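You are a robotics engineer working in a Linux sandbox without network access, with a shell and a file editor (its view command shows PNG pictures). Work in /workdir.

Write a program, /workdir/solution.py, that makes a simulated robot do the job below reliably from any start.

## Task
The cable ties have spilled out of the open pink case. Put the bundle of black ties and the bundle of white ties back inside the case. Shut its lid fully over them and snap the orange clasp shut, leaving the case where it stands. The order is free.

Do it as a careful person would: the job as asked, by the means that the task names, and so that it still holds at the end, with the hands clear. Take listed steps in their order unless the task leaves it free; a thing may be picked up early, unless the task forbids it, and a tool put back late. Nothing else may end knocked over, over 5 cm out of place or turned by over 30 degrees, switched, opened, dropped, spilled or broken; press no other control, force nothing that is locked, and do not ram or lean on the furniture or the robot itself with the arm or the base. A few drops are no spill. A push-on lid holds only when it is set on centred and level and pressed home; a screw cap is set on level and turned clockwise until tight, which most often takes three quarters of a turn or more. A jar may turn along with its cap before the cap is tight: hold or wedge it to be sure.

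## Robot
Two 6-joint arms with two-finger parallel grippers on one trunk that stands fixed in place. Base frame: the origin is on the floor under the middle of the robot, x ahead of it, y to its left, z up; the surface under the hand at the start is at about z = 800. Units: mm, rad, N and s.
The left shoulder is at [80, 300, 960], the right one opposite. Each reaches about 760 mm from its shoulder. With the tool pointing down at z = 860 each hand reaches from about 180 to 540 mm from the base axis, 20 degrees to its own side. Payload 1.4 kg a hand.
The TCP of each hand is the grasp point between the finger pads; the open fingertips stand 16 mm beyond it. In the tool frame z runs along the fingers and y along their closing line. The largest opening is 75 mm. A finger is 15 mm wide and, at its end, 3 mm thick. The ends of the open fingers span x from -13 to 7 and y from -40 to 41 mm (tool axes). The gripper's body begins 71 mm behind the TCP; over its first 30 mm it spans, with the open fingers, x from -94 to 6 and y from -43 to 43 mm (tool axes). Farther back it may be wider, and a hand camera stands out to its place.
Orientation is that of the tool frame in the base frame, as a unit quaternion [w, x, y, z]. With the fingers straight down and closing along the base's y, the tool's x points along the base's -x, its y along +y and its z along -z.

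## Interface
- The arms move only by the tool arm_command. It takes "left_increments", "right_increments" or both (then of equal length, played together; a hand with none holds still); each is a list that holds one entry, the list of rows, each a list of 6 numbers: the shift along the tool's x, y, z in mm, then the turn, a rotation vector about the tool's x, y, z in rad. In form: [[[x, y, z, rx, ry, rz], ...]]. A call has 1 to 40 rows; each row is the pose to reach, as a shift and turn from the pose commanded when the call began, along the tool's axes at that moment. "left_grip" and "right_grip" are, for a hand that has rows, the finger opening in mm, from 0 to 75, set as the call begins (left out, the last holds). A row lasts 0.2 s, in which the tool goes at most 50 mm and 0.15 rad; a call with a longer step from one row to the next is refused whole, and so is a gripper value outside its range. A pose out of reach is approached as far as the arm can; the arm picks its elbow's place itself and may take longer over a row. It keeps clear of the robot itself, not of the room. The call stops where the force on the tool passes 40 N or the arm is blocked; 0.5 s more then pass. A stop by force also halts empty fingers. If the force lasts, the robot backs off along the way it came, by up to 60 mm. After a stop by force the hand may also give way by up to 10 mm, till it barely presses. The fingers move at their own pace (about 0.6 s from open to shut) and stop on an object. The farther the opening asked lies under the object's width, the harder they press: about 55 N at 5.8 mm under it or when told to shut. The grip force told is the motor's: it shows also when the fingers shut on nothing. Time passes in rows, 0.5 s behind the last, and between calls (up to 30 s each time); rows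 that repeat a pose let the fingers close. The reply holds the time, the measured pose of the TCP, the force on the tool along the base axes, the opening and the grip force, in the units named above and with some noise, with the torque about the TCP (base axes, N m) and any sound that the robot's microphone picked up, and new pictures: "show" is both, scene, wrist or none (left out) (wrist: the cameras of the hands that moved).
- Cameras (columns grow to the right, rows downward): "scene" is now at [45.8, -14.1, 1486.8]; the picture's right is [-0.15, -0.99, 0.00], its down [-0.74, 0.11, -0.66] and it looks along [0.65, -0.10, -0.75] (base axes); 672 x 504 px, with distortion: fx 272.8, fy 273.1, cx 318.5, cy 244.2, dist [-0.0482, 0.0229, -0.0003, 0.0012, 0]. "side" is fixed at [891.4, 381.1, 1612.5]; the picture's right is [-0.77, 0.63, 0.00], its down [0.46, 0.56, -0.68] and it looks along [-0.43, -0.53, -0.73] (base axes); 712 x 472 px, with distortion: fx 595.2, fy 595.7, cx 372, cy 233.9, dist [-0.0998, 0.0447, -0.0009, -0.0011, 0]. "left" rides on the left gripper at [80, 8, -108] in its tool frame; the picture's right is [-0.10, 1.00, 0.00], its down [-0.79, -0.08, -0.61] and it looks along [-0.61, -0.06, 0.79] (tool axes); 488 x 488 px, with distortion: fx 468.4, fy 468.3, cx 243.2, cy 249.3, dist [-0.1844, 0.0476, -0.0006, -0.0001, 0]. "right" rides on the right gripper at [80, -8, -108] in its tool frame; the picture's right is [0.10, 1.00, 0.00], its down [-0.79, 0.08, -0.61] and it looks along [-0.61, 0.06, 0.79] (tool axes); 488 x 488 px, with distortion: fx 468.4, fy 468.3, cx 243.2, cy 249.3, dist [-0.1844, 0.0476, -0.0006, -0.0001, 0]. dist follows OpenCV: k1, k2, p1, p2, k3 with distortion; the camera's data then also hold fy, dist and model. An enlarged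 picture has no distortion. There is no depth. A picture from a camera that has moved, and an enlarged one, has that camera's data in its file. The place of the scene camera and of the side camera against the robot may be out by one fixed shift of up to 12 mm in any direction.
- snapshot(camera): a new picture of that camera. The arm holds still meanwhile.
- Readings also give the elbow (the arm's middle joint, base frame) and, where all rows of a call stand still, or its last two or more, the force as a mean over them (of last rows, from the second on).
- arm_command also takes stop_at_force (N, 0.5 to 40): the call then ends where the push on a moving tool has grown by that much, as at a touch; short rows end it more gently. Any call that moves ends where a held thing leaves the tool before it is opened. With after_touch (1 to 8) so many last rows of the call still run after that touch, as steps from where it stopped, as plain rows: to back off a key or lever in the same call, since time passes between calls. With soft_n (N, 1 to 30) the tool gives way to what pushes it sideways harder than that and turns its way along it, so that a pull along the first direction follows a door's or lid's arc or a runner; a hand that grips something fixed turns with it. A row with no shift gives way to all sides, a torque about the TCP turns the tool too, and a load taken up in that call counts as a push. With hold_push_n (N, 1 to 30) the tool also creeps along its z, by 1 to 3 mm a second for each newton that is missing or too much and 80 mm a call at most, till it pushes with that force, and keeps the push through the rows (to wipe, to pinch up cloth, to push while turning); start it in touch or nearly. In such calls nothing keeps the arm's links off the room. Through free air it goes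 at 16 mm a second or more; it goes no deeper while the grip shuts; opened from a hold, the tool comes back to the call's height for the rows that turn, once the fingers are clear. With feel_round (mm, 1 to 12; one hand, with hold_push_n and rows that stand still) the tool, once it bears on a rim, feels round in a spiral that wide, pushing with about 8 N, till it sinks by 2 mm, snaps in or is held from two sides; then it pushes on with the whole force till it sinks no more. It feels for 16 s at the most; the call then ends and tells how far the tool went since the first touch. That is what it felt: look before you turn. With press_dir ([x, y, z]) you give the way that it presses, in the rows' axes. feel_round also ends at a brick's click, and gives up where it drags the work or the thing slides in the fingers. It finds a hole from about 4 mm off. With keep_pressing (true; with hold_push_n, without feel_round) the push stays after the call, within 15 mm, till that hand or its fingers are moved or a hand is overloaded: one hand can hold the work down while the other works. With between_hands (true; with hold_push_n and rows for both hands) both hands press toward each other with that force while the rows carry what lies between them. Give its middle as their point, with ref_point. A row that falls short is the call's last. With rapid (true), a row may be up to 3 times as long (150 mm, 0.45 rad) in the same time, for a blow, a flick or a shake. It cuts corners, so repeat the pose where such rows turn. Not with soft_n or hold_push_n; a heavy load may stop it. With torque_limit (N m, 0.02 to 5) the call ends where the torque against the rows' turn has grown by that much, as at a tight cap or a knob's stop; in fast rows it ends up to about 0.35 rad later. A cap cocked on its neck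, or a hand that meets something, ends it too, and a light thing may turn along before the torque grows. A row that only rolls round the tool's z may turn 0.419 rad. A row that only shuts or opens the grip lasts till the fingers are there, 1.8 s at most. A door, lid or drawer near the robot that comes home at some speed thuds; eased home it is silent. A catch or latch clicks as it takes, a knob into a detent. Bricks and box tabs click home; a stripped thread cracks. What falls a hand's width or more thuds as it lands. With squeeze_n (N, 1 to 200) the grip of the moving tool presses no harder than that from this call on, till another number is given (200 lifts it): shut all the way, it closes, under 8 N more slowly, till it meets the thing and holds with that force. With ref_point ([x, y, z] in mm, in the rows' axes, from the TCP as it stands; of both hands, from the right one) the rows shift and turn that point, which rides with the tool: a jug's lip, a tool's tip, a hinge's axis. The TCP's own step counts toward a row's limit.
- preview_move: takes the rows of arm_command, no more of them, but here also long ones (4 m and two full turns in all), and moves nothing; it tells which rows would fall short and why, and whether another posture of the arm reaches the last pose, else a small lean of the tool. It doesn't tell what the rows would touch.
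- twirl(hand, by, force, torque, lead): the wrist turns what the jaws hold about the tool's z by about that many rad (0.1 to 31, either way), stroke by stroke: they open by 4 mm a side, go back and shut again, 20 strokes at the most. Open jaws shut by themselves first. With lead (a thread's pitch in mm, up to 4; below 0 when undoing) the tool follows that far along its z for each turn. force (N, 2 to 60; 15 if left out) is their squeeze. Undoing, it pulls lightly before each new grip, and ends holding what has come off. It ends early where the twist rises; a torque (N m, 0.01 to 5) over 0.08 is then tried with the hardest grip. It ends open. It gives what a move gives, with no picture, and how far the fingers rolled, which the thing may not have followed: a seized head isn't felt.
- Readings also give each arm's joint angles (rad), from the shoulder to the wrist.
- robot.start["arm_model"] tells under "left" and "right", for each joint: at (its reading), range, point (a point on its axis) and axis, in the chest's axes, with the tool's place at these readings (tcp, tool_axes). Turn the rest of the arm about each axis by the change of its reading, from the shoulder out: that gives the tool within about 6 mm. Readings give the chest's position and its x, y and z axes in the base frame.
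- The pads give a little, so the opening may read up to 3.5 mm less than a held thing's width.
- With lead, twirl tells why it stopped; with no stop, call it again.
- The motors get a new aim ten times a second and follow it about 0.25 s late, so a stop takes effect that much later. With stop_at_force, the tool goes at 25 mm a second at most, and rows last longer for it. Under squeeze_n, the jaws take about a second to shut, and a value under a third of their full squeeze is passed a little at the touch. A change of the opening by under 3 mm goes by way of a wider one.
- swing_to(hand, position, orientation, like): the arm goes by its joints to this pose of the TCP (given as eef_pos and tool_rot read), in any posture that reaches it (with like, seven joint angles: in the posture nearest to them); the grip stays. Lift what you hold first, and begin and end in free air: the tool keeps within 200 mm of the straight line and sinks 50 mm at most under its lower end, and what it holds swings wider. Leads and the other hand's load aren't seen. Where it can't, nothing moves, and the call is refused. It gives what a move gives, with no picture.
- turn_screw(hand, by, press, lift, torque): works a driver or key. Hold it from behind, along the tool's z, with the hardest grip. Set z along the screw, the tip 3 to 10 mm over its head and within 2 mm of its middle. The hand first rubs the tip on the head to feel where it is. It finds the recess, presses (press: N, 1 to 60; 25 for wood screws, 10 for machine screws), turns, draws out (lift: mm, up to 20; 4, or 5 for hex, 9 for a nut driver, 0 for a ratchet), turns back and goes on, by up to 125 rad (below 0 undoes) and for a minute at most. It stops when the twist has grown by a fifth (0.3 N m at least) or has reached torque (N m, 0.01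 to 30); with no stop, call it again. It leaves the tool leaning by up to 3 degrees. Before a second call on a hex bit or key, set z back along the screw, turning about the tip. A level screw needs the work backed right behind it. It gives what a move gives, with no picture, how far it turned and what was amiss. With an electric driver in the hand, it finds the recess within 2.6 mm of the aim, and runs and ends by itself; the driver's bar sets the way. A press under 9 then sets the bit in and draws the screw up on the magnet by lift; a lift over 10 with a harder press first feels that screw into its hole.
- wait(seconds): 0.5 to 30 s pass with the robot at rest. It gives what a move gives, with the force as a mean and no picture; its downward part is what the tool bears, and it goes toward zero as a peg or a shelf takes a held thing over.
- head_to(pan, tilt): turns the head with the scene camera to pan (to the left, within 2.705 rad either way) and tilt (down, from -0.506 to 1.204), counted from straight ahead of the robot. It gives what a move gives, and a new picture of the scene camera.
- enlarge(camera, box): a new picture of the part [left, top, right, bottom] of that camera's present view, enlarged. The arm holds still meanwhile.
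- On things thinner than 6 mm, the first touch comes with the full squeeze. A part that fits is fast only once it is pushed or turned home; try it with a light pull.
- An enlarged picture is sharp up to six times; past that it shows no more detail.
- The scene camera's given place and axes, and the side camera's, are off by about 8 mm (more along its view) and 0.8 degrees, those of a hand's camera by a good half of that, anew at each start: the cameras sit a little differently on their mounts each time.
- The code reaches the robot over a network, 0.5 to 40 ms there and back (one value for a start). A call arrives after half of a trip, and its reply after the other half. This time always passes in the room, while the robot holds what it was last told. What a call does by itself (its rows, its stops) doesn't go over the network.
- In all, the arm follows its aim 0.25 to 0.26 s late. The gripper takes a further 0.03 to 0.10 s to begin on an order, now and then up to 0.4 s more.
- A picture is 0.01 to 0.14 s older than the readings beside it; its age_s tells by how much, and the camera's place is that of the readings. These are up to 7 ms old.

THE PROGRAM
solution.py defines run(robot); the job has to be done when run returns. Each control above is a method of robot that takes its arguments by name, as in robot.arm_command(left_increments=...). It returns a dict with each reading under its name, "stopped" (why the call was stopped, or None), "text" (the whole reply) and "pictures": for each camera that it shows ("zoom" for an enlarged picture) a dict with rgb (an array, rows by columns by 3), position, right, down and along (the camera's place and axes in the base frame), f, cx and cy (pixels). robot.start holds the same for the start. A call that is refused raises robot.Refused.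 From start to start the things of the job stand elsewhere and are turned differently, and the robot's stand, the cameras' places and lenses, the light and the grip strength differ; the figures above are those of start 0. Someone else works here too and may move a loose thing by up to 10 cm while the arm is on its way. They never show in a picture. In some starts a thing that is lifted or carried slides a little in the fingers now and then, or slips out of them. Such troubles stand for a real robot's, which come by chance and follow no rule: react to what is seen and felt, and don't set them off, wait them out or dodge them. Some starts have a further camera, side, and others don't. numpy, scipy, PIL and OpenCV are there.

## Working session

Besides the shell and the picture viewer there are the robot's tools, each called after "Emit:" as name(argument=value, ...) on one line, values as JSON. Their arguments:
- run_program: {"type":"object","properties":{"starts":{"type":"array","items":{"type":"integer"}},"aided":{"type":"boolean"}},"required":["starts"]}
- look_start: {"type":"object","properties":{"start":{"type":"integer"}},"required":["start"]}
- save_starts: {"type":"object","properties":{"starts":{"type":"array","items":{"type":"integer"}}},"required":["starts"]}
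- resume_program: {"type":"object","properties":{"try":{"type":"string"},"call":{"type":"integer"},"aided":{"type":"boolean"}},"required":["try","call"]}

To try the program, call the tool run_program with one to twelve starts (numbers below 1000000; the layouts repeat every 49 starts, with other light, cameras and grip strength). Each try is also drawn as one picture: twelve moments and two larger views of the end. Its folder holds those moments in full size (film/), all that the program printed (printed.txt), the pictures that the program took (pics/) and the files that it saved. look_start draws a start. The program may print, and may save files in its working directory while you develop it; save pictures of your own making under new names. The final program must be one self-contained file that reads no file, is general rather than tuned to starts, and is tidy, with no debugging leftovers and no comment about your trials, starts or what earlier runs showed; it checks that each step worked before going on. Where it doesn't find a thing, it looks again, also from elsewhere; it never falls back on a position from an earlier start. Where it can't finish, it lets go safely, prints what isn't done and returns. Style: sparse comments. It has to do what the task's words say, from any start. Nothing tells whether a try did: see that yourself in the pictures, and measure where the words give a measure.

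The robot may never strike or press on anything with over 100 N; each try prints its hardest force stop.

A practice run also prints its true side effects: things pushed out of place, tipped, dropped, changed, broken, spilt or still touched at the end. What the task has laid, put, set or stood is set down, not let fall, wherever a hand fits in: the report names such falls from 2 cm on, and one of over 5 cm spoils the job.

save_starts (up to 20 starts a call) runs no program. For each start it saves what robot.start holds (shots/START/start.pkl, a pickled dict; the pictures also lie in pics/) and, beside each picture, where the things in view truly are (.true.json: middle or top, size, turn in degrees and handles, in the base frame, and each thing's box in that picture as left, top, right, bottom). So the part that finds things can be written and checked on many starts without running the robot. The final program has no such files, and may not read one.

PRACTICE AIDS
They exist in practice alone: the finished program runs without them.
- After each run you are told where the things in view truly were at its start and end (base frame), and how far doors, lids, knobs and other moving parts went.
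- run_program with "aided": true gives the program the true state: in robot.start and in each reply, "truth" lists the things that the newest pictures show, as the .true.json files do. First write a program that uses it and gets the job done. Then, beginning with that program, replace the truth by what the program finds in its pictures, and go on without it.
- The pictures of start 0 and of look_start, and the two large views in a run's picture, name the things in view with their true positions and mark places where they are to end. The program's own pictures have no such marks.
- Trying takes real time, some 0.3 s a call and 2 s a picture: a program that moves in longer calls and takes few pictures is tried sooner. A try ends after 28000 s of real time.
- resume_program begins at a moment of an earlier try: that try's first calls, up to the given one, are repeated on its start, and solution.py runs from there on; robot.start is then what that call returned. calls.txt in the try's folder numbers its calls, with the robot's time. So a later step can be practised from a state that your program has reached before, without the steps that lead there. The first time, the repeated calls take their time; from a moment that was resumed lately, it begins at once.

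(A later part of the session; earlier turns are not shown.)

Emit:
run_program(starts=[200,201,202,203,204,205,206,207,208,209,210,211])

```text
start 200: the program ran to its end; ended at 242 s after 121 calls; force stops 0; side effects: none; picture: runs/055_start200/film.png
truly, at the start (base frame, mm): black cable tie bundle middle [414.0, 81.0, 806.0], turned 67.0 degrees; pink case middle [576.0, -12.0, 818.0], turned 169.0 degrees; white cable tie bundle middle [574.0, 127.0, 806.0], turned -38.0 degrees; pink case lid middle [560.0, -93.0, 889.0], turned to 110.0 degrees (shut 0.0, open 110.0); orange case clasp middle [466.0, 9.0, 815.0], turned to 70.0 degrees (shut 0.0, open 70.0); green pen middle [342.0, 317.0, 804.0], turned -110.0 degrees; wound stator middle [420.0, -379.0, 824.0], turned 178.0 degrees; wound stator middle [464.0, -380.0, 861.0], turned -92.0 degrees; wound stator middle [508.0, -379.0, 898.0], turned 179.0 degrees; wound stator middle [508.0, -380.0, 824.0], turned -89.0 degrees; wound stator middle [552.0, -379.0, 861.0], turned 179.0 degrees; wound stator middle [419.0, -471.0, 861.0], turned -88.0 degrees; wound stator middle [552.0, -381.0, 935.0], turned 180.0 degrees; wound stator middle [375.0, -472.0, 824.0], turned 179.0 degrees; wound stator middle [463.0, -472.0, 898.0], turned -180.0 degrees; wound stator middle [463.0, -472.0, 824.0], turned 179.0 degrees
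truly, at the end (base frame, mm): black cable tie bundle middle [580.0, 10.0, 810.0], turned -9.0 degrees; pink case middle [581.0, -12.0, 818.0], turned 169.0 degrees; white cable tie bundle middle [571.0, -33.0, 810.0], turned -13.0 degrees; pink case lid middle [580.0, -11.0, 841.0], turned to -0.0 degrees (shut 0.0, open 110.0); orange case clasp middle [478.0, 8.0, 829.0], turned to 1.4 degrees (shut 0.0, open 70.0); wound stator middle [419.0, -471.0, 861.0], turned -88.0 degrees; wound stator middle [463.0, -472.0, 898.0], turned -180.0 degrees; wound stator middle [422.0, -563.0, 898.0], turned 179.0 degrees; wound stator middle [375.0, -472.0, 824.0], turned 179.0 degrees; wound stator middle [379.0, -564.0, 861.0], turned 179.0 degrees; wound stator middle [466.0, -565.0, 935.0], turned 178.0 degrees; slotted stator middle [372.0, 550.0, 836.0], turned -149.0 degrees; wound stator middle [507.0, -471.0, 935.0], turned 179.0 degrees; wound stator middle [335.0, -564.0, 824.0], turned -88.0 degrees; wound stator middle [464.0, -380.0, 861.0], turned -92.0 degrees; wound stator middle [420.0, -379.0, 824.0], turned 178.0 degrees
truly, parts that move: pink case lid turns from 0 (shut) to 110 (open) degrees: 110 at the start, -0 to 110 on the way, -0 at the end; orange case clasp turns from 0 (shut) to 70 (open) degrees: 70 at the start, 1.4 to 70 on the way, 1.4 at the end; black-grip vice lever turns from 0 (shut) to 100 (open) degrees: 0 at the start, 0 to 0 on the way, 0 at the end; black-grip vice jaw slides from -14 (shut) to 2 (open) mm: -0 at the start, -0 to -0 on the way, -0 at the end

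start 201: the program ran to its end; ended at 362 s after 171 calls; force stops 0; side effects: none; picture: runs/055_start201/film.png
truly, at the start (base frame, mm): black cable tie bundle middle [423.0, 109.0, 806.0], turned 158.0 degrees; pink case middle [590.0, -187.0, 818.0], turned -114.0 degrees; white cable tie bundle middle [687.0, 56.0, 806.0], turned 178.0 degrees; pink case lid middle [665.0, -221.0, 889.0], turned to 110.0 degrees (shut 0.0, open 110.0); orange case clasp middle [544.0, -290.0, 815.0], turned to 70.0 degrees (shut 0.0, open 70.0); green pen middle [380.0, 242.0, 804.0], turned -110.0 degrees; wound stator middle [420.0, -379.0, 824.0], turned 178.0 degrees; wound stator middle [464.0, -380.0, 861.0], turned -92.0 degrees; wound stator middle [508.0, -379.0, 898.0], turned 179.0 degrees; wound stator middle [508.0, -380.0, 824.0], turned -89.0 degrees; wound stator middle [552.0, -379.0, 861.0], turned 179.0 degrees; wound stator middle [419.0, -471.0, 861.0], turned -88.0 degrees; wound stator middle [552.0, -381.0, 935.0], turned 180.0 degrees; wound stator middle [375.0, -472.0, 824.0], turned 179.0 degrees; wound stator middle [463.0, -472.0, 898.0], turned -180.0 degrees; wound stator middle [463.0, -472.0, 824.0], turned 179.0 degrees
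truly, at the end (base frame, mm): black cable tie bundle middle [617.0, -180.0, 810.0], turned -111.0 degrees; pink case middle [595.0, -175.0, 818.0], turned -111.0 degrees; white cable tie bundle middle [627.0, -186.0, 822.0], turned 73.0 degrees; pink case lid middle [594.0, -176.0, 841.0], turned to -0.0 degrees (shut 0.0, open 110.0); orange case clasp middle [558.0, -273.0, 829.0], turned to 0.0 degrees (shut 0.0, open 70.0); wound stator middle [419.0, -471.0, 861.0], turned -88.0 degrees; wound stator middle [422.0, -563.0, 898.0], turned 179.0 degrees; wound stator middle [463.0, -472.0, 898.0], turned -180.0 degrees; wound stator middle [379.0, -564.0, 861.0], turned 179.0 degrees; wound stator middle [375.0, -472.0, 824.0], turned 179.0 degrees; wound stator middle [466.0, -565.0, 935.0], turned 178.0 degrees; wound stator middle [507.0, -471.0, 935.0], turned 179.0 degrees; slotted stator middle [372.0, 550.0, 836.0], turned -149.0 degrees; wound stator middle [335.0, -564.0, 824.0], turned -88.0 degrees; wound stator middle [509.0, -564.0, 972.0], turned 180.0 degrees; wound stator middle [464.0, -380.0, 861.0], turned -92.0 degrees
truly, parts that move: pink case lid turns from 0 (shut) to 110 (open) degrees: 110 at the start, -0 to 110 on the way, -0 at the end; orange case clasp turns from 0 (shut) to 70 (open) degrees: 70 at the start, 0 to 70 on the way, 0 at the end; black-grip vice lever turns from 0 (shut) to 100 (open) degrees: 0 at the start, 0 to 0 on the way, 0 at the end

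start 202: the program ran to its end; ended at 234 s after 108 calls; force stops 0; side effects: none; picture: runs/055_start202/film.png
truly, at the start (base frame, mm): black cable tie bundle middle [263.0, -50.0, 806.0], turned 90.0 degrees; pink case middle [468.0, -166.0, 818.0], turned 78.0 degrees; white cable tie bundle middle [620.0, 9.0, 806.0], turned -19.0 degrees; pink case lid middle [387.0, -148.0, 889.0], turned to 110.0 degrees (shut 0.0, open 110.0); orange case clasp middle [492.0, -56.0, 815.0], turned to 70.0 degrees (shut 0.0, open 70.0); wound stator middle [325.0, -422.0, 824.0], turned 179.0 degrees; wound stator middle [369.0, -421.0, 861.0], turned -88.0 degrees; wound stator middle [370.0, -329.0, 824.0], turned 178.0 degrees; wound stator middle [413.0, -422.0, 898.0], turned -180.0 degrees; wound stator middle [414.0, -330.0, 861.0], turned -92.0 degrees; wound stator middle [413.0, -422.0, 824.0], turned 179.0 degrees; wound stator middle [329.0, -514.0, 861.0], turned 179.0 degrees; wound stator middle [285.0, -514.0, 824.0], turned -88.0 degrees; wound stator middle [372.0, -513.0, 898.0], turned 179.0 degrees; wound stator middle [372.0, -513.0, 824.0], turned -89.0 degrees; wound stator middle [458.0, -329.0, 898.0], turned 179.0 degrees
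truly, at the end (base frame, mm): black cable tie bundle middle [492.0, -174.0, 810.0], turned 79.0 degrees; pink case middle [468.0, -167.0, 818.0], turned 77.0 degrees; white cable tie bundle middle [454.0, -165.0, 810.0], turned -102.0 degrees; pink case lid middle [469.0, -166.0, 841.0], turned to -0.0 degrees (shut 0.0, open 110.0); orange case clasp middle [491.0, -65.0, 829.0], turned to 0.0 degrees (shut 0.0, open 70.0); wound stator middle [372.0, -513.0, 898.0], turned 179.0 degrees; wound stator middle [416.0, -515.0, 935.0], turned 178.0 degrees; wound stator middle [413.0, -422.0, 898.0], turned -180.0 degrees; wound stator middle [329.0, -514.0, 861.0], turned 179.0 degrees; wound stator middle [369.0, -421.0, 861.0], turned -88.0 degrees; wound stator middle [459.0, -514.0, 972.0], turned 180.0 degrees; wound stator middle [457.0, -421.0, 935.0], turned 179.0 degrees; wound stator middle [325.0, -422.0, 824.0], turned 179.0 degrees; wound stator middle [285.0, -514.0, 824.0], turned -88.0 degrees; wound stator middle [402.0, -606.0, 935.0], turned -90.0 degrees; wound stator middle [358.0, -606.0, 898.0], turned 180.0 degrees
truly, parts that move: pink case lid turns from 0 (shut) to 110 (open) degrees: 110 at the start, -0 to 110 on the way, -0 at the end; orange case clasp turns from 0 (shut) to 70 (open) degrees: 70 at the start, 0 to 70 on the way, 0 at the end; black-grip vice lever turns from 0 (shut) to 100 (open) degrees: 0 at the start, 0 to 0 on the way, 0 at the end

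start 203: the program ran to its end; ended at 272 s after 130 calls; force stops 0; side effects: none; picture: runs/055_start203/film.png
truly, at the start (base frame, mm): black cable tie bundle middle [366.0, 132.0, 806.0], turned 10.0 degrees; pink case middle [510.0, -26.0, 818.0], turned 173.0 degrees; white cable tie bundle middle [723.0, 48.0, 806.0], turned 153.0 degrees; pink case lid middle [499.0, -108.0, 889.0], turned to 110.0 degrees (shut 0.0, open 110.0); orange case clasp middle [398.0, -13.0, 815.0], turned to 70.0 degrees (shut 0.0, open 70.0); wound stator middle [375.0, -322.0, 824.0], turned 179.0 degrees; green pen middle [342.0, 292.0, 804.0], turned -110.0 degrees; wound stator middle [419.0, -321.0, 861.0], turned -88.0 degrees; wound stator middle [335.0, -414.0, 824.0], turned -88.0 degrees; wound stator middle [379.0, -414.0, 861.0], turned 179.0 degrees; wound stator middle [420.0, -229.0, 824.0], turned 178.0 degrees; wound stator middle [463.0, -322.0, 898.0], turned -180.0 degrees; wound stator middle [422.0, -413.0, 898.0], turned 179.0 degrees; wound stator middle [463.0, -322.0, 824.0], turned 179.0 degrees; wound stator middle [464.0, -230.0, 861.0], turned -92.0 degrees; wound stator middle [466.0, -415.0, 935.0], turned 178.0 degrees
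truly, at the end (base frame, mm): black cable tie bundle middle [515.0, -45.0, 810.0], turned -7.0 degrees; pink case middle [515.0, -26.0, 818.0], turned 172.0 degrees; white cable tie bundle middle [518.0, -9.0, 810.0], turned 166.0 degrees; pink case lid middle [514.0, -25.0, 841.0], turned to -0.0 degrees (shut 0.0, open 110.0); orange case clasp middle [411.0, -12.0, 829.0], turned to 0.0 degrees (shut 0.0, open 70.0); wound stator middle [408.0, -506.0, 898.0], turned 180.0 degrees; wound stator middle [422.0, -413.0, 898.0], turned 179.0 degrees; wound stator middle [379.0, -414.0, 861.0], turned 179.0 degrees; wound stator middle [364.0, -505.0, 861.0], turned -179.0 degrees; wound stator middle [452.0, -506.0, 935.0], turned -90.0 degrees; wound stator middle [466.0, -415.0, 935.0], turned 178.0 degrees; wound stator middle [335.0, -414.0, 824.0], turned -88.0 degrees; wound stator middle [320.0, -507.0, 824.0], turned 179.0 degrees; wound stator middle [496.0, -507.0, 972.0], turned -90.0 degrees; wound stator middle [509.0, -414.0, 972.0], turned 180.0 degrees; wound stator middle [419.0, -321.0, 861.0], turned -88.0 degrees
truly, parts that move: pink case lid turns from 0 (shut) to 110 (open) degrees: 110 at the start, -0 to 110 on the way, -0 at the end; orange case clasp turns from 0 (shut) to 70 (open) degrees: 70 at the start, 0 to 70 on the way, 0 at the end; black-grip vice lever turns from 0 (shut) to 100 (open) degrees: 0 at the start, 0 to 0 on the way, 0 at the end

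start 204: the program ran to its end; ended at 213 s after 101 calls; force stops 0; side effects: none; picture: runs/055_start204/film.png
truly, at the start (base frame, mm): black cable tie bundle middle [302.0, 59.0, 806.0], turned 74.0 degrees; pink case middle [509.0, -42.0, 818.0], turned -154.0 degrees; white cable tie bundle middle [532.0, 119.0, 806.0], turned 3.0 degrees; pink case lid middle [545.0, -116.0, 889.0], turned to 110.0 degrees (shut 0.0, open 110.0); orange case clasp middle [408.0, -92.0, 815.0], turned to 70.0 degrees (shut 0.0, open 70.0); wound stator middle [420.0, -329.0, 824.0], turned 178.0 degrees; wound stator middle [464.0, -330.0, 861.0], turned -92.0 degrees; wound stator middle [508.0, -329.0, 898.0], turned 179.0 degrees; wound stator middle [419.0, -421.0, 861.0], turned -88.0 degrees; wound stator middle [508.0, -330.0, 824.0], turned -89.0 degrees; green pen middle [291.0, 292.0, 804.0], turned -110.0 degrees; wound stator middle [375.0, -422.0, 824.0], turned 179.0 degrees; wound stator middle [463.0, -422.0, 898.0], turned -180.0 degrees; wound stator middle [463.0, -422.0, 824.0], turned 179.0 degrees; wound stator middle [552.0, -329.0, 861.0], turned 179.0 degrees; wound stator middle [507.0, -423.0, 861.0], turned 178.0 degrees
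truly, at the end (base frame, mm): black cable tie bundle middle [518.0, -60.0, 810.0], turned 25.0 degrees; pink case middle [510.0, -41.0, 818.0], turned -154.0 degrees; white cable tie bundle middle [493.0, -29.0, 810.0], turned 27.0 degrees; pink case lid middle [509.0, -41.0, 841.0], turned to -0.0 degrees (shut 0.0, open 110.0); orange case clasp middle [416.0, -88.0, 829.0], turned to 0.0 degrees (shut 0.0, open 70.0); wound stator middle [422.0, -513.0, 898.0], turned 179.0 degrees; wound stator middle [379.0, -514.0, 861.0], turned 179.0 degrees; wound stator middle [466.0, -515.0, 935.0], turned 178.0 degrees; wound stator middle [419.0, -421.0, 861.0], turned -88.0 degrees; wound stator middle [463.0, -422.0, 898.0], turned -180.0 degrees; wound stator middle [335.0, -514.0, 824.0], turned -88.0 degrees; wound stator middle [375.0, -422.0, 824.0], turned 179.0 degrees; wound stator middle [507.0, -421.0, 935.0], turned 179.0 degrees; wound stator middle [509.0, -514.0, 972.0], turned 180.0 degrees; wound stator middle [408.0, -606.0, 898.0], turned 180.0 degrees; wound stator middle [364.0, -605.0, 861.0], turned -179.0 degrees
truly, parts that move: pink case lid turns from 0 (shut) to 110 (open) degrees: 110 at the start, -0 to 110 on the way, -0 at the end; orange case clasp turns from 0 (shut) to 70 (open) degrees: 70 at the start, 0 to 70 on the way, 0 at the end; black-grip vice lever turns from 0 (shut) to 100 (open) degrees: 0 at the start, 0 to 0 on the way, 0 at the end

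start 205: the program ran to its end; ended at 269 s after 132 calls; force stops 0; side effects: none; picture: runs/055_start205/film.png
truly, at the start (base frame, mm): black cable tie bundle middle [462.0, 54.0, 806.0], turned -125.0 degrees; pink case middle [625.0, -76.0, 818.0], turned -117.0 degrees; white cable tie bundle middle [585.0, 124.0, 806.0], turned -86.0 degrees; pink case lid middle [698.0, -115.0, 889.0], turned to 110.0 degrees (shut 0.0, open 110.0); orange case clasp middle [574.0, -176.0, 815.0], turned to 70.0 degrees (shut 0.0, open 70.0); wound stator middle [420.0, -329.0, 824.0], turned 178.0 degrees; wound stator middle [464.0, -330.0, 861.0], turned -92.0 degrees; wound stator middle [508.0, -329.0, 898.0], turned 179.0 degrees; green pen middle [342.0, 356.0, 804.0], turned -110.0 degrees; wound stator middle [419.0, -421.0, 861.0], turned -88.0 degrees; wound stator middle [508.0, -330.0, 824.0], turned -89.0 degrees; wound stator middle [375.0, -422.0, 824.0], turned 179.0 degrees; wound stator middle [463.0, -422.0, 898.0], turned -180.0 degrees; wound stator middle [463.0, -422.0, 824.0], turned 179.0 degrees; wound stator middle [552.0, -329.0, 861.0], turned 179.0 degrees; wound stator middle [552.0, -331.0, 935.0], turned 180.0 degrees
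truly, at the end (base frame, mm): black cable tie bundle middle [648.0, -83.0, 810.0], turned -118.0 degrees; pink case middle [629.0, -68.0, 818.0], turned -116.0 degrees; white cable tie bundle middle [614.0, -59.0, 810.0], turned -117.0 degrees; pink case lid middle [628.0, -68.0, 841.0], turned to -0.0 degrees (shut 0.0, open 110.0); orange case clasp middle [583.0, -161.0, 829.0], turned to 0.4 degrees (shut 0.0, open 70.0); wound stator middle [422.0, -513.0, 898.0], turned 179.0 degrees; wound stator middle [379.0, -514.0, 861.0], turned 179.0 degrees; wound stator middle [466.0, -515.0, 935.0], turned 178.0 degrees; wound stator middle [419.0, -421.0, 861.0], turned -88.0 degrees; wound stator middle [463.0, -422.0, 898.0], turned -180.0 degrees; wound stator middle [335.0, -514.0, 824.0], turned -88.0 degrees; wound stator middle [375.0, -422.0, 824.0], turned 179.0 degrees; wound stator middle [509.0, -514.0, 972.0], turned 180.0 degrees; wound stator middle [507.0, -421.0, 935.0], turned 179.0 degrees; green pen middle [342.0, 356.0, 804.0], turned -110.0 degrees; wound stator middle [408.0, -606.0, 898.0], turned 180.0 degrees
truly, parts that move: pink case lid turns from 0 (shut) to 110 (open) degrees: 110 at the start, -0 to 110 on the way, -0 at the end; orange case clasp turns from 0 (shut) to 70 (open) degrees: 70 at the start, 0.4 to 70 on the way, 0.4 at the end; black-grip vice lever turns from 0 (shut) to 100 (open) degrees: 0 at the start, 0 to 0 on the way, 0 at the end; black-grip vice jaw slides from -14 (shut) to 2 (open) mm: -0 at the start, -0 to -0 on the way, -0 at the end

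start 206: the program ran to its end; ended at 264 s after 123 calls; force stops 0; side effects: none; picture: runs/055_start206/film.png
truly, at the start (base frame, mm): black cable tie bundle middle [365.0, 11.0, 806.0], turned -138.0 degrees; pink case middle [713.0, -153.0, 818.0], turned 168.0 degrees; white cable tie bundle middle [617.0, -15.0, 806.0], turned 34.0 degrees; pink case lid middle [695.0, -234.0, 889.0], turned to 110.0 degrees (shut 0.0, open 110.0); orange case clasp middle [603.0, -129.0, 815.0], turned to 70.0 degrees (shut 0.0, open 70.0); wound stator middle [470.0, -379.0, 824.0], turned 178.0 degrees; green pen middle [392.0, 188.0, 804.0], turned -110.0 degrees; wound stator middle [514.0, -380.0, 861.0], turned -92.0 degrees; wound stator middle [558.0, -379.0, 898.0], turned 179.0 degrees; wound stator middle [425.0, -472.0, 824.0], turned 179.0 degrees; wound stator middle [558.0, -380.0, 824.0], turned -89.0 degrees; wound stator middle [469.0, -471.0, 861.0], turned -88.0 degrees; wound stator middle [513.0, -472.0, 898.0], turned -180.0 degrees; wound stator middle [513.0, -472.0, 824.0], turned 179.0 degrees; wound stator middle [602.0, -379.0, 861.0], turned 179.0 degrees; wound stator middle [602.0, -381.0, 935.0], turned 180.0 degrees
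truly, at the end (base frame, mm): black cable tie bundle middle [738.0, -126.0, 810.0], turned 168.0 degrees; pink case middle [733.0, -146.0, 818.0], turned 167.0 degrees; white cable tie bundle middle [723.0, -165.0, 810.0], turned -17.0 degrees; pink case lid middle [732.0, -146.0, 841.0], turned to -0.0 degrees (shut 0.0, open 110.0); orange case clasp middle [631.0, -122.0, 829.0], turned to 0.0 degrees (shut 0.0, open 70.0); wound stator middle [469.0, -471.0, 861.0], turned -88.0 degrees; wound stator middle [425.0, -472.0, 824.0], turned 179.0 degrees; wound stator middle [429.0, -564.0, 861.0], turned 179.0 degrees; wound stator middle [472.0, -563.0, 898.0], turned 179.0 degrees; wound stator middle [385.0, -564.0, 824.0], turned -88.0 degrees; wound stator middle [513.0, -472.0, 898.0], turned -180.0 degrees; slotted stator middle [422.0, 550.0, 836.0], turned -149.0 degrees; wound stator middle [516.0, -565.0, 935.0], turned 178.0 degrees; wound stator middle [470.0, -379.0, 824.0], turned 178.0 degrees; wound stator middle [557.0, -471.0, 935.0], turned 179.0 degrees; wound stator middle [514.0, -380.0, 861.0], turned -92.0 degrees
truly, parts that move: pink case lid turns from 0 (shut) to 110 (open) degrees: 110 at the start, -0 to 110 on the way, -0 at the end; orange case clasp turns from 0 (shut) to 70 (open) degrees: 70 at the start, 0 to 70 on the way, 0 at the end; black-grip vice lever turns from 0 (shut) to 100 (open) degrees: 0 at the start, 0 to 0 on the way, 0 at the end

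start 207: the program ran to its end; ended at 221 s after 111 calls; force stops 0; side effects: none; picture: runs/055_start207/film.png
truly, at the start (base frame, mm): black cable tie bundle middle [394.0, 136.0, 806.0], turned 37.0 degrees; pink case middle [449.0, -87.0, 818.0], turned -157.0 degrees; white cable tie bundle middle [636.0, 41.0, 806.0], turned -77.0 degrees; pink case lid middle [481.0, -163.0, 889.0], turned to 110.0 degrees (shut 0.0, open 110.0); orange case clasp middle [346.0, -131.0, 815.0], turned to 70.0 degrees (shut 0.0, open 70.0); wound stator middle [420.0, -329.0, 824.0], turned 178.0 degrees; wound stator middle [464.0, -330.0, 861.0], turned -92.0 degrees; green pen middle [342.0, 337.0, 804.0], turned -110.0 degrees; wound stator middle [508.0, -329.0, 898.0], turned 179.0 degrees; wound stator middle [419.0, -421.0, 861.0], turned -88.0 degrees; wound stator middle [508.0, -330.0, 824.0], turned -89.0 degrees; wound stator middle [375.0, -422.0, 824.0], turned 179.0 degrees; wound stator middle [463.0, -422.0, 898.0], turned -180.0 degrees; wound stator middle [463.0, -422.0, 824.0], turned 179.0 degrees; wound stator middle [552.0, -329.0, 861.0], turned 179.0 degrees; wound stator middle [552.0, -331.0, 935.0], turned 180.0 degrees
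truly, at the end (base frame, mm): black cable tie bundle middle [437.0, -74.0, 810.0], turned 24.0 degrees; pink case middle [452.0, -86.0, 818.0], turned -156.0 degrees; white cable tie bundle middle [461.0, -108.0, 810.0], turned 22.0 degrees; pink case lid middle [451.0, -86.0, 841.0], turned to -0.0 degrees (shut 0.0, open 110.0); orange case clasp middle [356.0, -128.0, 829.0], turned to 0.0 degrees (shut 0.0, open 70.0); wound stator middle [422.0, -513.0, 898.0], turned 179.0 degrees; wound stator middle [379.0, -514.0, 861.0], turned 179.0 degrees; wound stator middle [466.0, -515.0, 935.0], turned 178.0 degrees; wound stator middle [419.0, -421.0, 861.0], turned -88.0 degrees; wound stator middle [335.0, -514.0, 824.0], turned -88.0 degrees; wound stator middle [463.0, -422.0, 898.0], turned -180.0 degrees; wound stator middle [375.0, -422.0, 824.0], turned 179.0 degrees; wound stator middle [509.0, -514.0, 972.0], turned 180.0 degrees; wound stator middle [408.0, -606.0, 898.0], turned 180.0 degrees; wound stator middle [507.0, -421.0, 935.0], turned 179.0 degrees; wound stator middle [364.0, -605.0, 861.0], turned -179.0 degrees
truly, parts that move: pink case lid turns from 0 (shut) to 110 (open) degrees: 110 at the start, -0 to 110 on the way, -0 at the end; orange case clasp turns from 0 (shut) to 70 (open) degrees: 70 at the start, 0 to 70 on the way, 0 at the end; black-grip vice lever turns from 0 (shut) to 100 (open) degrees: 0 at the start, 0 to 0 on the way, 0 at the end

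start 208: the program ran to its end; ended at 241 s after 115 calls; force stops 0; side effects: none; picture: runs/055_start208/film.png
truly, at the start (base frame, mm): black cable tie bundle middle [309.0, -65.0, 806.0], turned 68.0 degrees; pink case middle [513.0, -144.0, 818.0], turned 104.0 degrees; white cable tie bundle middle [514.0, 13.0, 806.0], turned 0.0 degrees; pink case lid middle [433.0, -163.0, 889.0], turned to 110.0 degrees (shut 0.0, open 110.0); orange case clasp middle [485.0, -35.0, 815.0], turned to 70.0 degrees (shut 0.0, open 70.0); wound stator middle [420.0, -329.0, 824.0], turned 178.0 degrees; wound stator middle [375.0, -422.0, 824.0], turned 179.0 degrees; green pen middle [342.0, 172.0, 804.0], turned -110.0 degrees; wound stator middle [464.0, -330.0, 861.0], turned -92.0 degrees; wound stator middle [419.0, -421.0, 861.0], turned -88.0 degrees; wound stator middle [463.0, -422.0, 898.0], turned -180.0 degrees; wound stator middle [508.0, -329.0, 898.0], turned 179.0 degrees; wound stator middle [463.0, -422.0, 824.0], turned 179.0 degrees; wound stator middle [508.0, -330.0, 824.0], turned -89.0 degrees; wound stator middle [335.0, -514.0, 824.0], turned -88.0 degrees; wound stator middle [379.0, -514.0, 861.0], turned 179.0 degrees
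truly, at the end (base frame, mm): black cable tie bundle middle [536.0, -146.0, 810.0], turned 105.0 degrees; pink case middle [515.0, -148.0, 818.0], turned 103.0 degrees; white cable tie bundle middle [497.0, -156.0, 810.0], turned -76.0 degrees; pink case lid middle [515.0, -147.0, 841.0], turned to -0.0 degrees (shut 0.0, open 110.0); orange case clasp middle [492.0, -47.0, 829.0], turned to 0.0 degrees (shut 0.0, open 70.0); wound stator middle [422.0, -513.0, 898.0], turned 179.0 degrees; wound stator middle [379.0, -514.0, 861.0], turned 179.0 degrees; wound stator middle [466.0, -515.0, 935.0], turned 178.0 degrees; wound stator middle [419.0, -421.0, 861.0], turned -88.0 degrees; wound stator middle [463.0, -422.0, 898.0], turned -180.0 degrees; wound stator middle [335.0, -514.0, 824.0], turned -88.0 degrees; wound stator middle [375.0, -422.0, 824.0], turned 179.0 degrees; wound stator middle [509.0, -514.0, 972.0], turned 180.0 degrees; wound stator middle [507.0, -421.0, 935.0], turned 179.0 degrees; wound stator middle [408.0, -606.0, 898.0], turned 180.0 degrees; wound stator middle [364.0, -605.0, 861.0], turned -179.0 degrees
truly, parts that move: pink case lid turns from 0 (shut) to 110 (open) degrees: 110 at the start, -0 to 110 on the way, -0 at the end; orange case clasp turns from 0 (shut) to 70 (open) degrees: 70 at the start, 0 to 70 on the way, 0 at the end; black-grip vice lever turns from 0 (shut) to 100 (open) degrees: 0 at the start, 0 to 0 on the way, 0 at the end

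start 209: the program ran to its end; ended at 298 s after 155 calls; force stops 0; side effects: none; picture: runs/055_start209/film.png
truly, at the start (base frame, mm): black cable tie bundle middle [417.0, 90.0, 806.0], turned -143.0 degrees; pink case middle [586.0, -164.0, 818.0], turned 51.0 degrees; white cable tie bundle middle [716.0, 82.0, 806.0], turned 74.0 degrees; pink case lid middle [523.0, -111.0, 889.0], turned to 110.0 degrees (shut 0.0, open 110.0); orange case clasp middle [657.0, -77.0, 815.0], turned to 70.0 degrees (shut 0.0, open 70.0); wound stator middle [420.0, -329.0, 824.0], turned 178.0 degrees; wound stator middle [464.0, -330.0, 861.0], turned -92.0 degrees; green pen middle [375.0, 292.0, 804.0], turned -110.0 degrees; wound stator middle [508.0, -329.0, 898.0], turned 179.0 degrees; wound stator middle [419.0, -421.0, 861.0], turned -88.0 degrees; wound stator middle [508.0, -330.0, 824.0], turned -89.0 degrees; wound stator middle [375.0, -422.0, 824.0], turned 179.0 degrees; wound stator middle [463.0, -422.0, 898.0], turned -180.0 degrees; wound stator middle [463.0, -422.0, 824.0], turned 179.0 degrees; wound stator middle [552.0, -329.0, 861.0], turned 179.0 degrees; wound stator middle [507.0, -423.0, 861.0], turned 178.0 degrees
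truly, at the end (base frame, mm): black cable tie bundle middle [417.0, 90.0, 806.0], turned -143.0 degrees; pink case middle [586.0, -164.0, 818.0], turned 51.0 degrees; white cable tie bundle middle [716.0, 82.0, 806.0], turned 74.0 degrees; pink case lid middle [523.0, -111.0, 889.0], turned to 110.0 degrees (shut 0.0, open 110.0); orange case clasp middle [657.0, -77.0, 815.0], turned to 70.0 degrees (shut 0.0, open 70.0); wound stator middle [464.0, -330.0, 861.0], turned -92.0 degrees; wound stator middle [508.0, -329.0, 898.0], turned 179.0 degrees; wound stator middle [420.0, -329.0, 824.0], turned 178.0 degrees; wound stator middle [552.0, -331.0, 935.0], turned 180.0 degrees; wound stator middle [463.0, -422.0, 898.0], turned -180.0 degrees; wound stator middle [419.0, -421.0, 861.0], turned -88.0 degrees; wound stator middle [507.0, -421.0, 935.0], turned 179.0 degrees; wound stator middle [508.0, -330.0, 824.0], turned -89.0 degrees; wound stator middle [552.0, -329.0, 861.0], turned 179.0 degrees; wound stator middle [375.0, -422.0, 824.0], turned 179.0 degrees; wound stator middle [551.0, -421.0, 972.0], turned 179.0 degrees
truly, parts that move: pink case lid turns from 0 (shut) to 110 (open) degrees: 110 at the start, 110 to 110 on the way, 110 at the end; orange case clasp turns from 0 (shut) to 70 (open) degrees: 70 at the start, 70 to 70 on the way, 70 at the end; black-grip vice lever turns from 0 (shut) to 100 (open) degrees: 0 at the start, 0 to 0 on the way, 0 at the end; black-grip vice jaw slides from -14 (shut) to 2 (open) mm: -0 at the start, -0 to -0 on the way, -0 at the end
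Stopped: the black bundle was not found. Not done: putting the bundles in, shutting the lid, shutting the clasp.

start 210: the program ran to its end; ended at 255 s after 131 calls; force stops 0; side effects: none; picture: runs/055_start210/film.png
truly, at the start (base frame, mm): black cable tie bundle middle [372.0, 209.0, 806.0], turned 72.0 degrees; pink case middle [463.0, -115.0, 818.0], turned 165.0 degrees; white cable tie bundle middle [501.0, 87.0, 806.0], turned 70.0 degrees; pink case lid middle [441.0, -195.0, 889.0], turned to 110.0 degrees (shut 0.0, open 110.0); orange case clasp middle [354.0, -86.0, 815.0], turned to 70.0 degrees (shut 0.0, open 70.0); wound stator middle [370.0, -329.0, 824.0], turned 178.0 degrees; wound stator middle [414.0, -330.0, 861.0], turned -92.0 degrees; wound stator middle [325.0, -422.0, 824.0], turned 179.0 degrees; wound stator middle [369.0, -421.0, 861.0], turned -88.0 degrees; green pen middle [292.0, 367.0, 804.0], turned -110.0 degrees; wound stator middle [458.0, -329.0, 898.0], turned 179.0 degrees; wound stator middle [413.0, -422.0, 898.0], turned -180.0 degrees; wound stator middle [458.0, -330.0, 824.0], turned -89.0 degrees; tally book middle [544.0, 333.0, 804.0], turned -172.0 degrees; wound stator middle [413.0, -422.0, 824.0], turned 179.0 degrees; wound stator middle [457.0, -423.0, 861.0], turned 178.0 degrees
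truly, at the end (base frame, mm): black cable tie bundle middle [466.0, -96.0, 810.0], turned -15.0 degrees; pink case middle [463.0, -116.0, 818.0], turned 165.0 degrees; white cable tie bundle middle [454.0, -134.0, 810.0], turned -15.0 degrees; pink case lid middle [463.0, -115.0, 841.0], turned to -0.0 degrees (shut 0.0, open 110.0); orange case clasp middle [363.0, -89.0, 829.0], turned to 0.0 degrees (shut 0.0, open 70.0); wound stator middle [372.0, -513.0, 898.0], turned 179.0 degrees; wound stator middle [416.0, -515.0, 935.0], turned 178.0 degrees; wound stator middle [413.0, -422.0, 898.0], turned -180.0 degrees; wound stator middle [369.0, -421.0, 861.0], turned -88.0 degrees; wound stator middle [329.0, -514.0, 861.0], turned 179.0 degrees; wound stator middle [457.0, -421.0, 935.0], turned 179.0 degrees; wound stator middle [459.0, -514.0, 972.0], turned 180.0 degrees; wound stator middle [325.0, -422.0, 824.0], turned 179.0 degrees; wound stator middle [501.0, -421.0, 972.0], turned 179.0 degrees; wound stator middle [285.0, -514.0, 824.0], turned -88.0 degrees; wound stator middle [503.0, -514.0, 1009.0], turned -89.0 degrees
truly, parts that move: pink case lid turns from 0 (shut) to 110 (open) degrees: 110 at the start, -0 to 110 on the way, -0 at the end; orange case clasp turns from 0 (shut) to 70 (open) degrees: 70 at the start, 0 to 70 on the way, 0 at the end; black-grip vice lever turns from 0 (shut) to 100 (open) degrees: 0 at the start, 0 to 0 on the way, 0 at the end

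start 211: the program ran to its end; ended at 288 s after 123 calls; force stops 0; side effects: none; picture: runs/055_start211/film.png
truly, at the start (base frame, mm): black cable tie bundle middle [318.0, 52.0, 806.0], turned -71.0 degrees; pink case middle [589.0, -83.0, 818.0], turned -98.0 degrees; white cable tie bundle middle [555.0, 155.0, 806.0], turned -158.0 degrees; pink case lid middle [671.0, -95.0, 889.0], turned to 110.0 degrees (shut 0.0, open 110.0); orange case clasp middle [573.0, -194.0, 815.0], turned to 70.0 degrees (shut 0.0, open 70.0); wound stator middle [375.0, -372.0, 824.0], turned 179.0 degrees; green pen middle [307.0, 342.0, 804.0], turned -110.0 degrees; wound stator middle [420.0, -279.0, 824.0], turned 178.0 degrees; wound stator middle [419.0, -371.0, 861.0], turned -88.0 degrees; wound stator middle [464.0, -280.0, 861.0], turned -92.0 degrees; wound stator middle [463.0, -372.0, 898.0], turned -180.0 degrees; wound stator middle [335.0, -464.0, 824.0], turned -88.0 degrees; wound stator middle [379.0, -464.0, 861.0], turned 179.0 degrees; tally book middle [559.0, 308.0, 804.0], turned -172.0 degrees; wound stator middle [463.0, -372.0, 824.0], turned 179.0 degrees; wound stator middle [422.0, -463.0, 898.0], turned 179.0 degrees
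truly, at the end (base frame, mm): black cable tie bundle middle [622.0, -78.0, 810.0], turned -97.0 degrees; pink case middle [599.0, -78.0, 818.0], turned -95.0 degrees; white cable tie bundle middle [580.0, -72.0, 810.0], turned -105.0 degrees; pink case lid middle [598.0, -79.0, 841.0], turned to -0.0 degrees (shut 0.0, open 110.0); orange case clasp middle [589.0, -182.0, 829.0], turned to 0.1 degrees (shut 0.0, open 70.0); wound stator middle [422.0, -463.0, 898.0], turned 179.0 degrees; wound stator middle [379.0, -464.0, 861.0], turned 179.0 degrees; wound stator middle [466.0, -465.0, 935.0], turned 178.0 degrees; wound stator middle [335.0, -464.0, 824.0], turned -88.0 degrees; wound stator middle [408.0, -556.0, 898.0], turned 180.0 degrees; wound stator middle [364.0, -555.0, 861.0], turned -179.0 degrees; wound stator middle [452.0, -556.0, 935.0], turned -90.0 degrees; wound stator middle [419.0, -371.0, 861.0], turned -88.0 degrees; wound stator middle [509.0, -464.0, 972.0], turned 180.0 degrees; wound stator middle [463.0, -372.0, 898.0], turned -180.0 degrees; wound stator middle [375.0, -372.0, 824.0], turned 179.0 degrees
truly, parts that move: pink case lid turns from 0 (shut) to 110 (open) degrees: 110 at the start, -0 to 110 on the way, -0 at the end; orange case clasp turns from 0 (shut) to 70 (open) degrees: 70 at the start, 0.1 to 70 on the way, 0.1 at the end; black-grip vice lever turns from 0 (shut) to 100 (open) degrees: 0 at the start, 0 to 0 on the way, 0 at the end; black-grip vice jaw slides from -14 (shut) to 2 (open) mm: -0 at the start, -0 to -0 on the way, -0 at the end
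```

```bash
cd /workdir && cat emu.py && ls runs/055_start209/pics | grep png | tr '\n' ' '
```

```text
"""emu.py RUN START_LOG [last picture]: runs the dev build on an unaided run's saved pictures, with an ideal arm in between."""
import sys,json,glob,pickle,types,numpy as np
from PIL import Image
np.set_printoptions(suppress=True,linewidth=200,precision=2)
class End(Exception): pass
def emulate(run,start,last=9999,patch=lambda s:s,src='v/dev.py'):
    text=patch(open(src).read().replace("LOG=open('log.txt','w')","import sys; LOG=sys.stdout"))
    m=types.ModuleType('m'); exec(text,m.__dict__)
    files=[f for f in sorted(glob.glob(f'runs/{run}/pics/*.png')) if 0<int(f.split('/')[-1][:3])<=last]
    def pic(f):
        d=json.load(open(f[:-4]+'.json')); d['rgb']=np.array(Image.open(f).convert('RGB')); return d
    start={k:v for k,v in start.items() if k!='truth'}
    K={s:m.Kinematics(start,s) for s in('left','right')}
    def cam(d): return np.array(d['position']),m.Rot.from_matrix(np.array([d['right'],d['down'],d['along']]).T).as_matrix()
    q={s:np.array(start[s+'_joint angles'])[m.JOINTS] for s in K}; gap={s:75. for s in K}; mount={}
    for s in K:
        p,R,_=K[s].forward(q[s]); c,C=cam(start['pictures'][s]); mount[s]=R.T@(c-p),R.T@C
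    jobs=[]
    class Robot:
        class Refused(Exception): pass
        def reply(s,**more):
            o=dict(stopped=None,**more)
            for a in K: o[a+'_joint angles']=np.insert(q[a],2,0); o[a+'_finger_gap']=gap[a]
            return o
        def arm_command(s,**kw):
            for a in K:
                if a+'_increments' in kw:
                    arm=[x for x in jobs[0].arms if x.side==a][0]; q[a]=arm.aim.copy()
                    import inspect
                    names=[f.function for f in inspect.stack()[:8]]
                    if 'press' in names: q[a]=q[a]-[0,0.05,0,0,0,0]
                    if a+'_grip' in kw: gap[a]=25. if kw[a+'_grip']==0 and 'pick' in names else kw[a+'_grip']
            return s.reply()
        def wait(s,seconds):
            if not files: raise End()
            a=files[0].split('_')[-1][:-4]
            if a in K:
                c,C=cam(json.load(open(files[0][:-4]+'.json'))); R=C@mount[a][1].T; q[a]=K[a].inverse(c-R@mount[a][0],R)[0]
            return s.reply()
        def shot(s,name):
            if not files: raise End()
            f=files.pop(0); assert f.endswith(name+'.png'),(f,name); S.n=int(f.split('/')[-1][:3])-1
            return s.reply(pictures={name:pic(f)})
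        def snapshot(s,camera): return s.shot(camera)
        def head_to(s,**kw): return s.shot('scene')
        def enlarge(s,**kw): return s.shot('zoom')
    Robot.start=start
    S=m.Spy(Robot()); m.SPY.append(S); init=m.Job.__init__
    def new(self,robot): init(self,robot); jobs.append(self)
    m.Job.__init__=new
    try: m.main(S)
    except End: pass
    return m,jobs[0]
if __name__=='__main__':
    s=pickle.load(open(sys.argv[2],'rb')); s=s[0][2] if isinstance(s,list) else s
    emulate(sys.argv[1],s,int(sys.argv[3]) if len(sys.argv)>3 else 9999,
        lambda t:t.replace("            log('hook', x, round(cost), over)\n","            log('hook', x, round(cost), over, 'tip', world.case.local(p[1]+R[0]@TIP), 'z', world.case.R.T@R[0][:,2], 'read', worker.nominal.forward(worker.model.inverse(p[1],R[0])[0])[0], np.degrees(worker.errors[:6]), worker.errors[6:11])\n"))
000_left.png 000_right.png 000_scene.png 000_side.png 004_scene.png 005_zoom.png 009_right.png 012_scene.png 013_zoom.png 017_right.png 021_right.png 025_right.png 028_right.png 031_scene.png 032_zoom.png 036_right.png 040_right.png 043_scene.png 044_zoom.png 048_right.png 052_right.png 055_scene.png 056_zoom.png 060_right.png 063_right.png 066_scene.png 067_zoom.png 071_right.png 074_right.png 077_scene.png 078_zoom.png 082_right.png 085_right.png 088_scene.png 089_zoom.png 093_right.png 096_right.png 100_right.png 104_right.png 107_right.png 111_right.png 114_right.png 118_right.png 121_right.png 124_right.png 128_right.png 131_right.png 134_right.png 137_right.png 141_right.png 144_right.png 147_right.png 151_right.png 154_right.png 157_right.png 161_right.png 164_right.png 168_right.png 171_right.png 174_right.png 178_right.png 181_right.png 184_right.png 
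```

Emit:
save_starts(starts=[209])

```text
shots/209: start.pkl, pics/000_scene.true.json, pics/000_right.true.json, pics/000_left.true.json, pics/000_side.true.json
```

```bash
cd /workdir && ls runs/055_start209 runs/055_start209/pics && cat runs/055_start209/printed.txt | head -20 && cat emu.py && wc -l kin.py vision.py arm.py world.py plan.py task.py solution.py
```

```text
runs/055_start209:
calls.txt
film
film.png
pics
printed.txt
solution.py

runs/055_start209/pics:
000_left.json
000_left.png
000_right.json
000_right.png
000_scene.json
000_scene.png
000_side.json
000_side.png
004_scene.json
004_scene.png
005_zoom.json
005_zoom.png
009_right.json
009_right.png
012_scene.json
012_scene.png
013_zoom.json
013_zoom.png
017_right.json
017_right.png
021_right.json
021_right.png
025_right.json
025_right.png
028_right.json
028_right.png
031_scene.json
031_scene.png
032_zoom.json
032_zoom.png
036_right.json
036_right.png
040_right.json
040_right.png
043_scene.json
043_scene.png
044_zoom.json
044_zoom.png
048_right.json
048_right.png
052_right.json
052_right.png
055_scene.json
055_scene.png
056_zoom.json
056_zoom.png
060_right.json
060_right.png
063_right.json
063_right.png
066_scene.json
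066_scene.png
067_zoom.json
067_zoom.png
071_right.json
071_right.png
074_right.json
074_right.png
077_scene.json
077_scene.png
078_zoom.json
078_zoom.png
082_right.json
082_right.png
085_right.json
085_right.png
088_scene.json
088_scene.png
089_zoom.json
089_zoom.png
093_right.json
093_right.png
096_right.json
096_right.png
100_right.json
100_right.png
104_right.json
104_right.png
107_right.json
107_right.png
111_right.json
111_right.png
114_right.json
114_right.png
118_right.json
118_right.png
121_right.json
121_right.png
124_right.json
124_right.png
128_right.json
128_right.png
131_right.json
131_right.png
134_right.json
134_right.png
137_right.json
137_right.png
141_right.json
141_right.png
144_right.json
144_right.png
147_right.json
147_right.png
151_right.json
151_right.png
154_right.json
154_right.png
157_right.json
157_right.png
161_right.json
161_right.png
164_right.json
164_right.png
168_right.json
168_right.png
171_right.json
171_right.png
174_right.json
174_right.png
178_right.json
178_right.png
181_right.json
181_right.png
184_right.json
184_right.png
Stopped: the black bundle was not found. Not done: putting the bundles in, shutting the lid, shutting the clasp.
"""emu.py RUN START_LOG [last picture]: runs the dev build on an unaided run's saved pictures, with an ideal arm in between."""
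import sys,json,glob,pickle,types,numpy as np
from PIL import Image
np.set_printoptions(suppress=True,linewidth=200,precision=2)
class End(Exception): pass
def emulate(run,start,last=9999,patch=lambda s:s,src='v/dev.py'):
    text=patch(open(src).read().replace("LOG=open('log.txt','w')","import sys; LOG=sys.stdout"))
    m=types.ModuleType('m'); exec(text,m.__dict__)
    files=[f for f in sorted(glob.glob(f'runs/{run}/pics/*.png')) if 0<int(f.split('/')[-1][:3])<=last]
    def pic(f):
        d=json.load(open(f[:-4]+'.json')); d['rgb']=np.array(Image.open(f).convert('RGB')); return d
    start={k:v for k,v in start.items() if k!='truth'}
    K={s:m.Kinematics(start,s) for s in('left','right')}
    def cam(d): return np.array(d['position']),m.Rot.from_matrix(np.array([d['right'],d['down'],d['along']]).T).as_matrix()
    q={s:np.array(start[s+'_joint angles'])[m.JOINTS] for s in K}; gap={s:75. for s in K}; mount={}
    for s in K:
        p,R,_=K[s].forward(q[s]); c,C=cam(start['pictures'][s]); mount[s]=R.T@(c-p),R.T@C
    jobs=[]
    class Robot:
        class Refused(Exception): pass
        def reply(s,**more):
            o=dict(stopped=None,**more)
            for a in K: o[a+'_joint angles']=np.insert(q[a],2,0); o[a+'_finger_gap']=gap[a]
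            return o
        def arm_command(s,**kw):
            for a in K:
                if a+'_increments' in kw:
                    arm=[x for x in jobs[0].arms if x.side==a][0]; q[a]=arm.aim.copy()
                    import inspect
                    names=[f.function for f in inspect.stack()[:8]]
                    if 'press' in names: q[a]=q[a]-[0,0.05,0,0,0,0]
                    if a+'_grip' in kw: gap[a]=25. if kw[a+'_grip']==0 and 'pick' in names else kw[a+'_grip']
            return s.reply()
        def wait(s,seconds):
            if not files: raise End()
            a=files[0].split('_')[-1][:-4]
            if a in K:
                c,C=cam(json.load(open(files[0][:-4]+'.json'))); R=C@mount[a][1].T; q[a]=K[a].inverse(c-R@mount[a][0],R)[0]
            return s.reply()
        def shot(s,name):
            if not files: raise End()
            f=files.pop(0); assert f.endswith(name+'.png'),(f,name); S.n=int(f.split('/')[-1][:3])-1
            return s.reply(pictures={name:pic(f)})
        def snapshot(s,camera): return s.shot(camera)
        def head_to(s,**kw): return s.shot('scene')
        def enlarge(s,**kw): return s.shot('zoom')
    Robot.start=start
    S=m.Spy(Robot()); m.SPY.append(S); init=m.Job.__init__
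    def new(self,robot): init(self,robot); jobs.append(self)
    m.Job.__init__=new
    try: m.main(S)
    except End: pass
    return m,jobs[0]
if __name__=='__main__':
    s=pickle.load(open(sys.argv[2],'rb')); s=s[0][2] if isinstance(s,list) else s
    emulate(sys.argv[1],s,int(sys.argv[3]) if len(sys.argv)>3 else 9999,
        lambda t:t.replace("            log('hook', x, round(cost), over)\n","            log('hook', x, round(cost), over, 'tip', world.case.local(p[1]+R[0]@TIP), 'z', world.case.R.T@R[0][:,2], 'read', worker.nominal.forward(worker.model.inverse(p[1],R[0])[0])[0], np.degrees(worker.errors[:6]), worker.errors[6:11])\n"))
   103 kin.py
   366 vision.py
   184 arm.py
   187 world.py
   356 plan.py
   475 task.py
  1647 solution.py
  3318 total
```

```bash
cd /workdir && timeout 500 python3 emu.py 055_start209 shots/209/start.pkl 60 2>&1 | cut -c1-260 | tail -70
```

```text
#5 survey black [399.54  90.81 806.  ] 0.83
#5 survey white [702.01  83.74 806.  ] 0.63
#5 plan_carry right [ -2.    -0.26   0.     0.38  -0.57   0.38   0.13 -22.94   0.3   -0.13   0.    -0.39   0.16] 6.9
#9 mount right 1 0.1
#9 look case 0 0.0 None [109.3  69.6] gaze -0.84
#13 survey black [399.54  90.81 806.  ] 0.83
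#13 survey white [702.    83.46 806.  ] 0.63
#17 look case 236 1.0 [-0.   0.1  0. ] [108.7  67.5] gaze -0.78
#21 look case 360 1.0 [ 0.1 -1.   0. ] [109.8  69.6] gaze -0.82
#21 plan_carry right [24.25 -0.5  -0.06  0.03  0.45  0.32  9.54 15.06  0.    0.05 -0.01  0.04  0.05] 7.7
#25 look for black [2.2 2.6 0. ] 0.34
#28 look for black [ 1.2 -0.8  0. ] 0.37
#32 survey black [396.    87.99 806.  ] 0.8
#32 survey white [702.12  83.82 806.  ] 0.63
#32 plan_carry right [-4.11 -0.27  0.05  0.01 -1.19  0.11  7.05 14.5   0.81 -0.11 -0.04 -0.05  0.38] 6.5
#36 look for black [5.3 5.4 0. ] 0.36
#40 look for black [-0.5 -0.3  0. ] 0.33
#44 survey black [405.    94.72 806.  ] 0.78
#44 survey white [702.12  83.79 806.  ] 0.63
#44 plan_carry right [ -9.67  -0.2   -0.     0.25  -2.84   0.31   2.99 -19.46   0.    -0.08   0.01  -0.27   0.29] 7.3
#48 look for black [-2.8 -1.8  0. ] 0.38
#52 look for black [-0.6  1.2  0. ] 0.33
#56 survey black [393.    85.74 806.  ] 0.75
#56 survey white [702.    83.47 806.  ] 0.63
#56 plan_carry right [ -1.33  -0.39  -0.19   0.07   1.08   0.29  -0.2  -17.03   0.14  -0.21   0.     0.01   0.21] 7.3
#60 look for black [7.7 7.  0. ] 0.35
```

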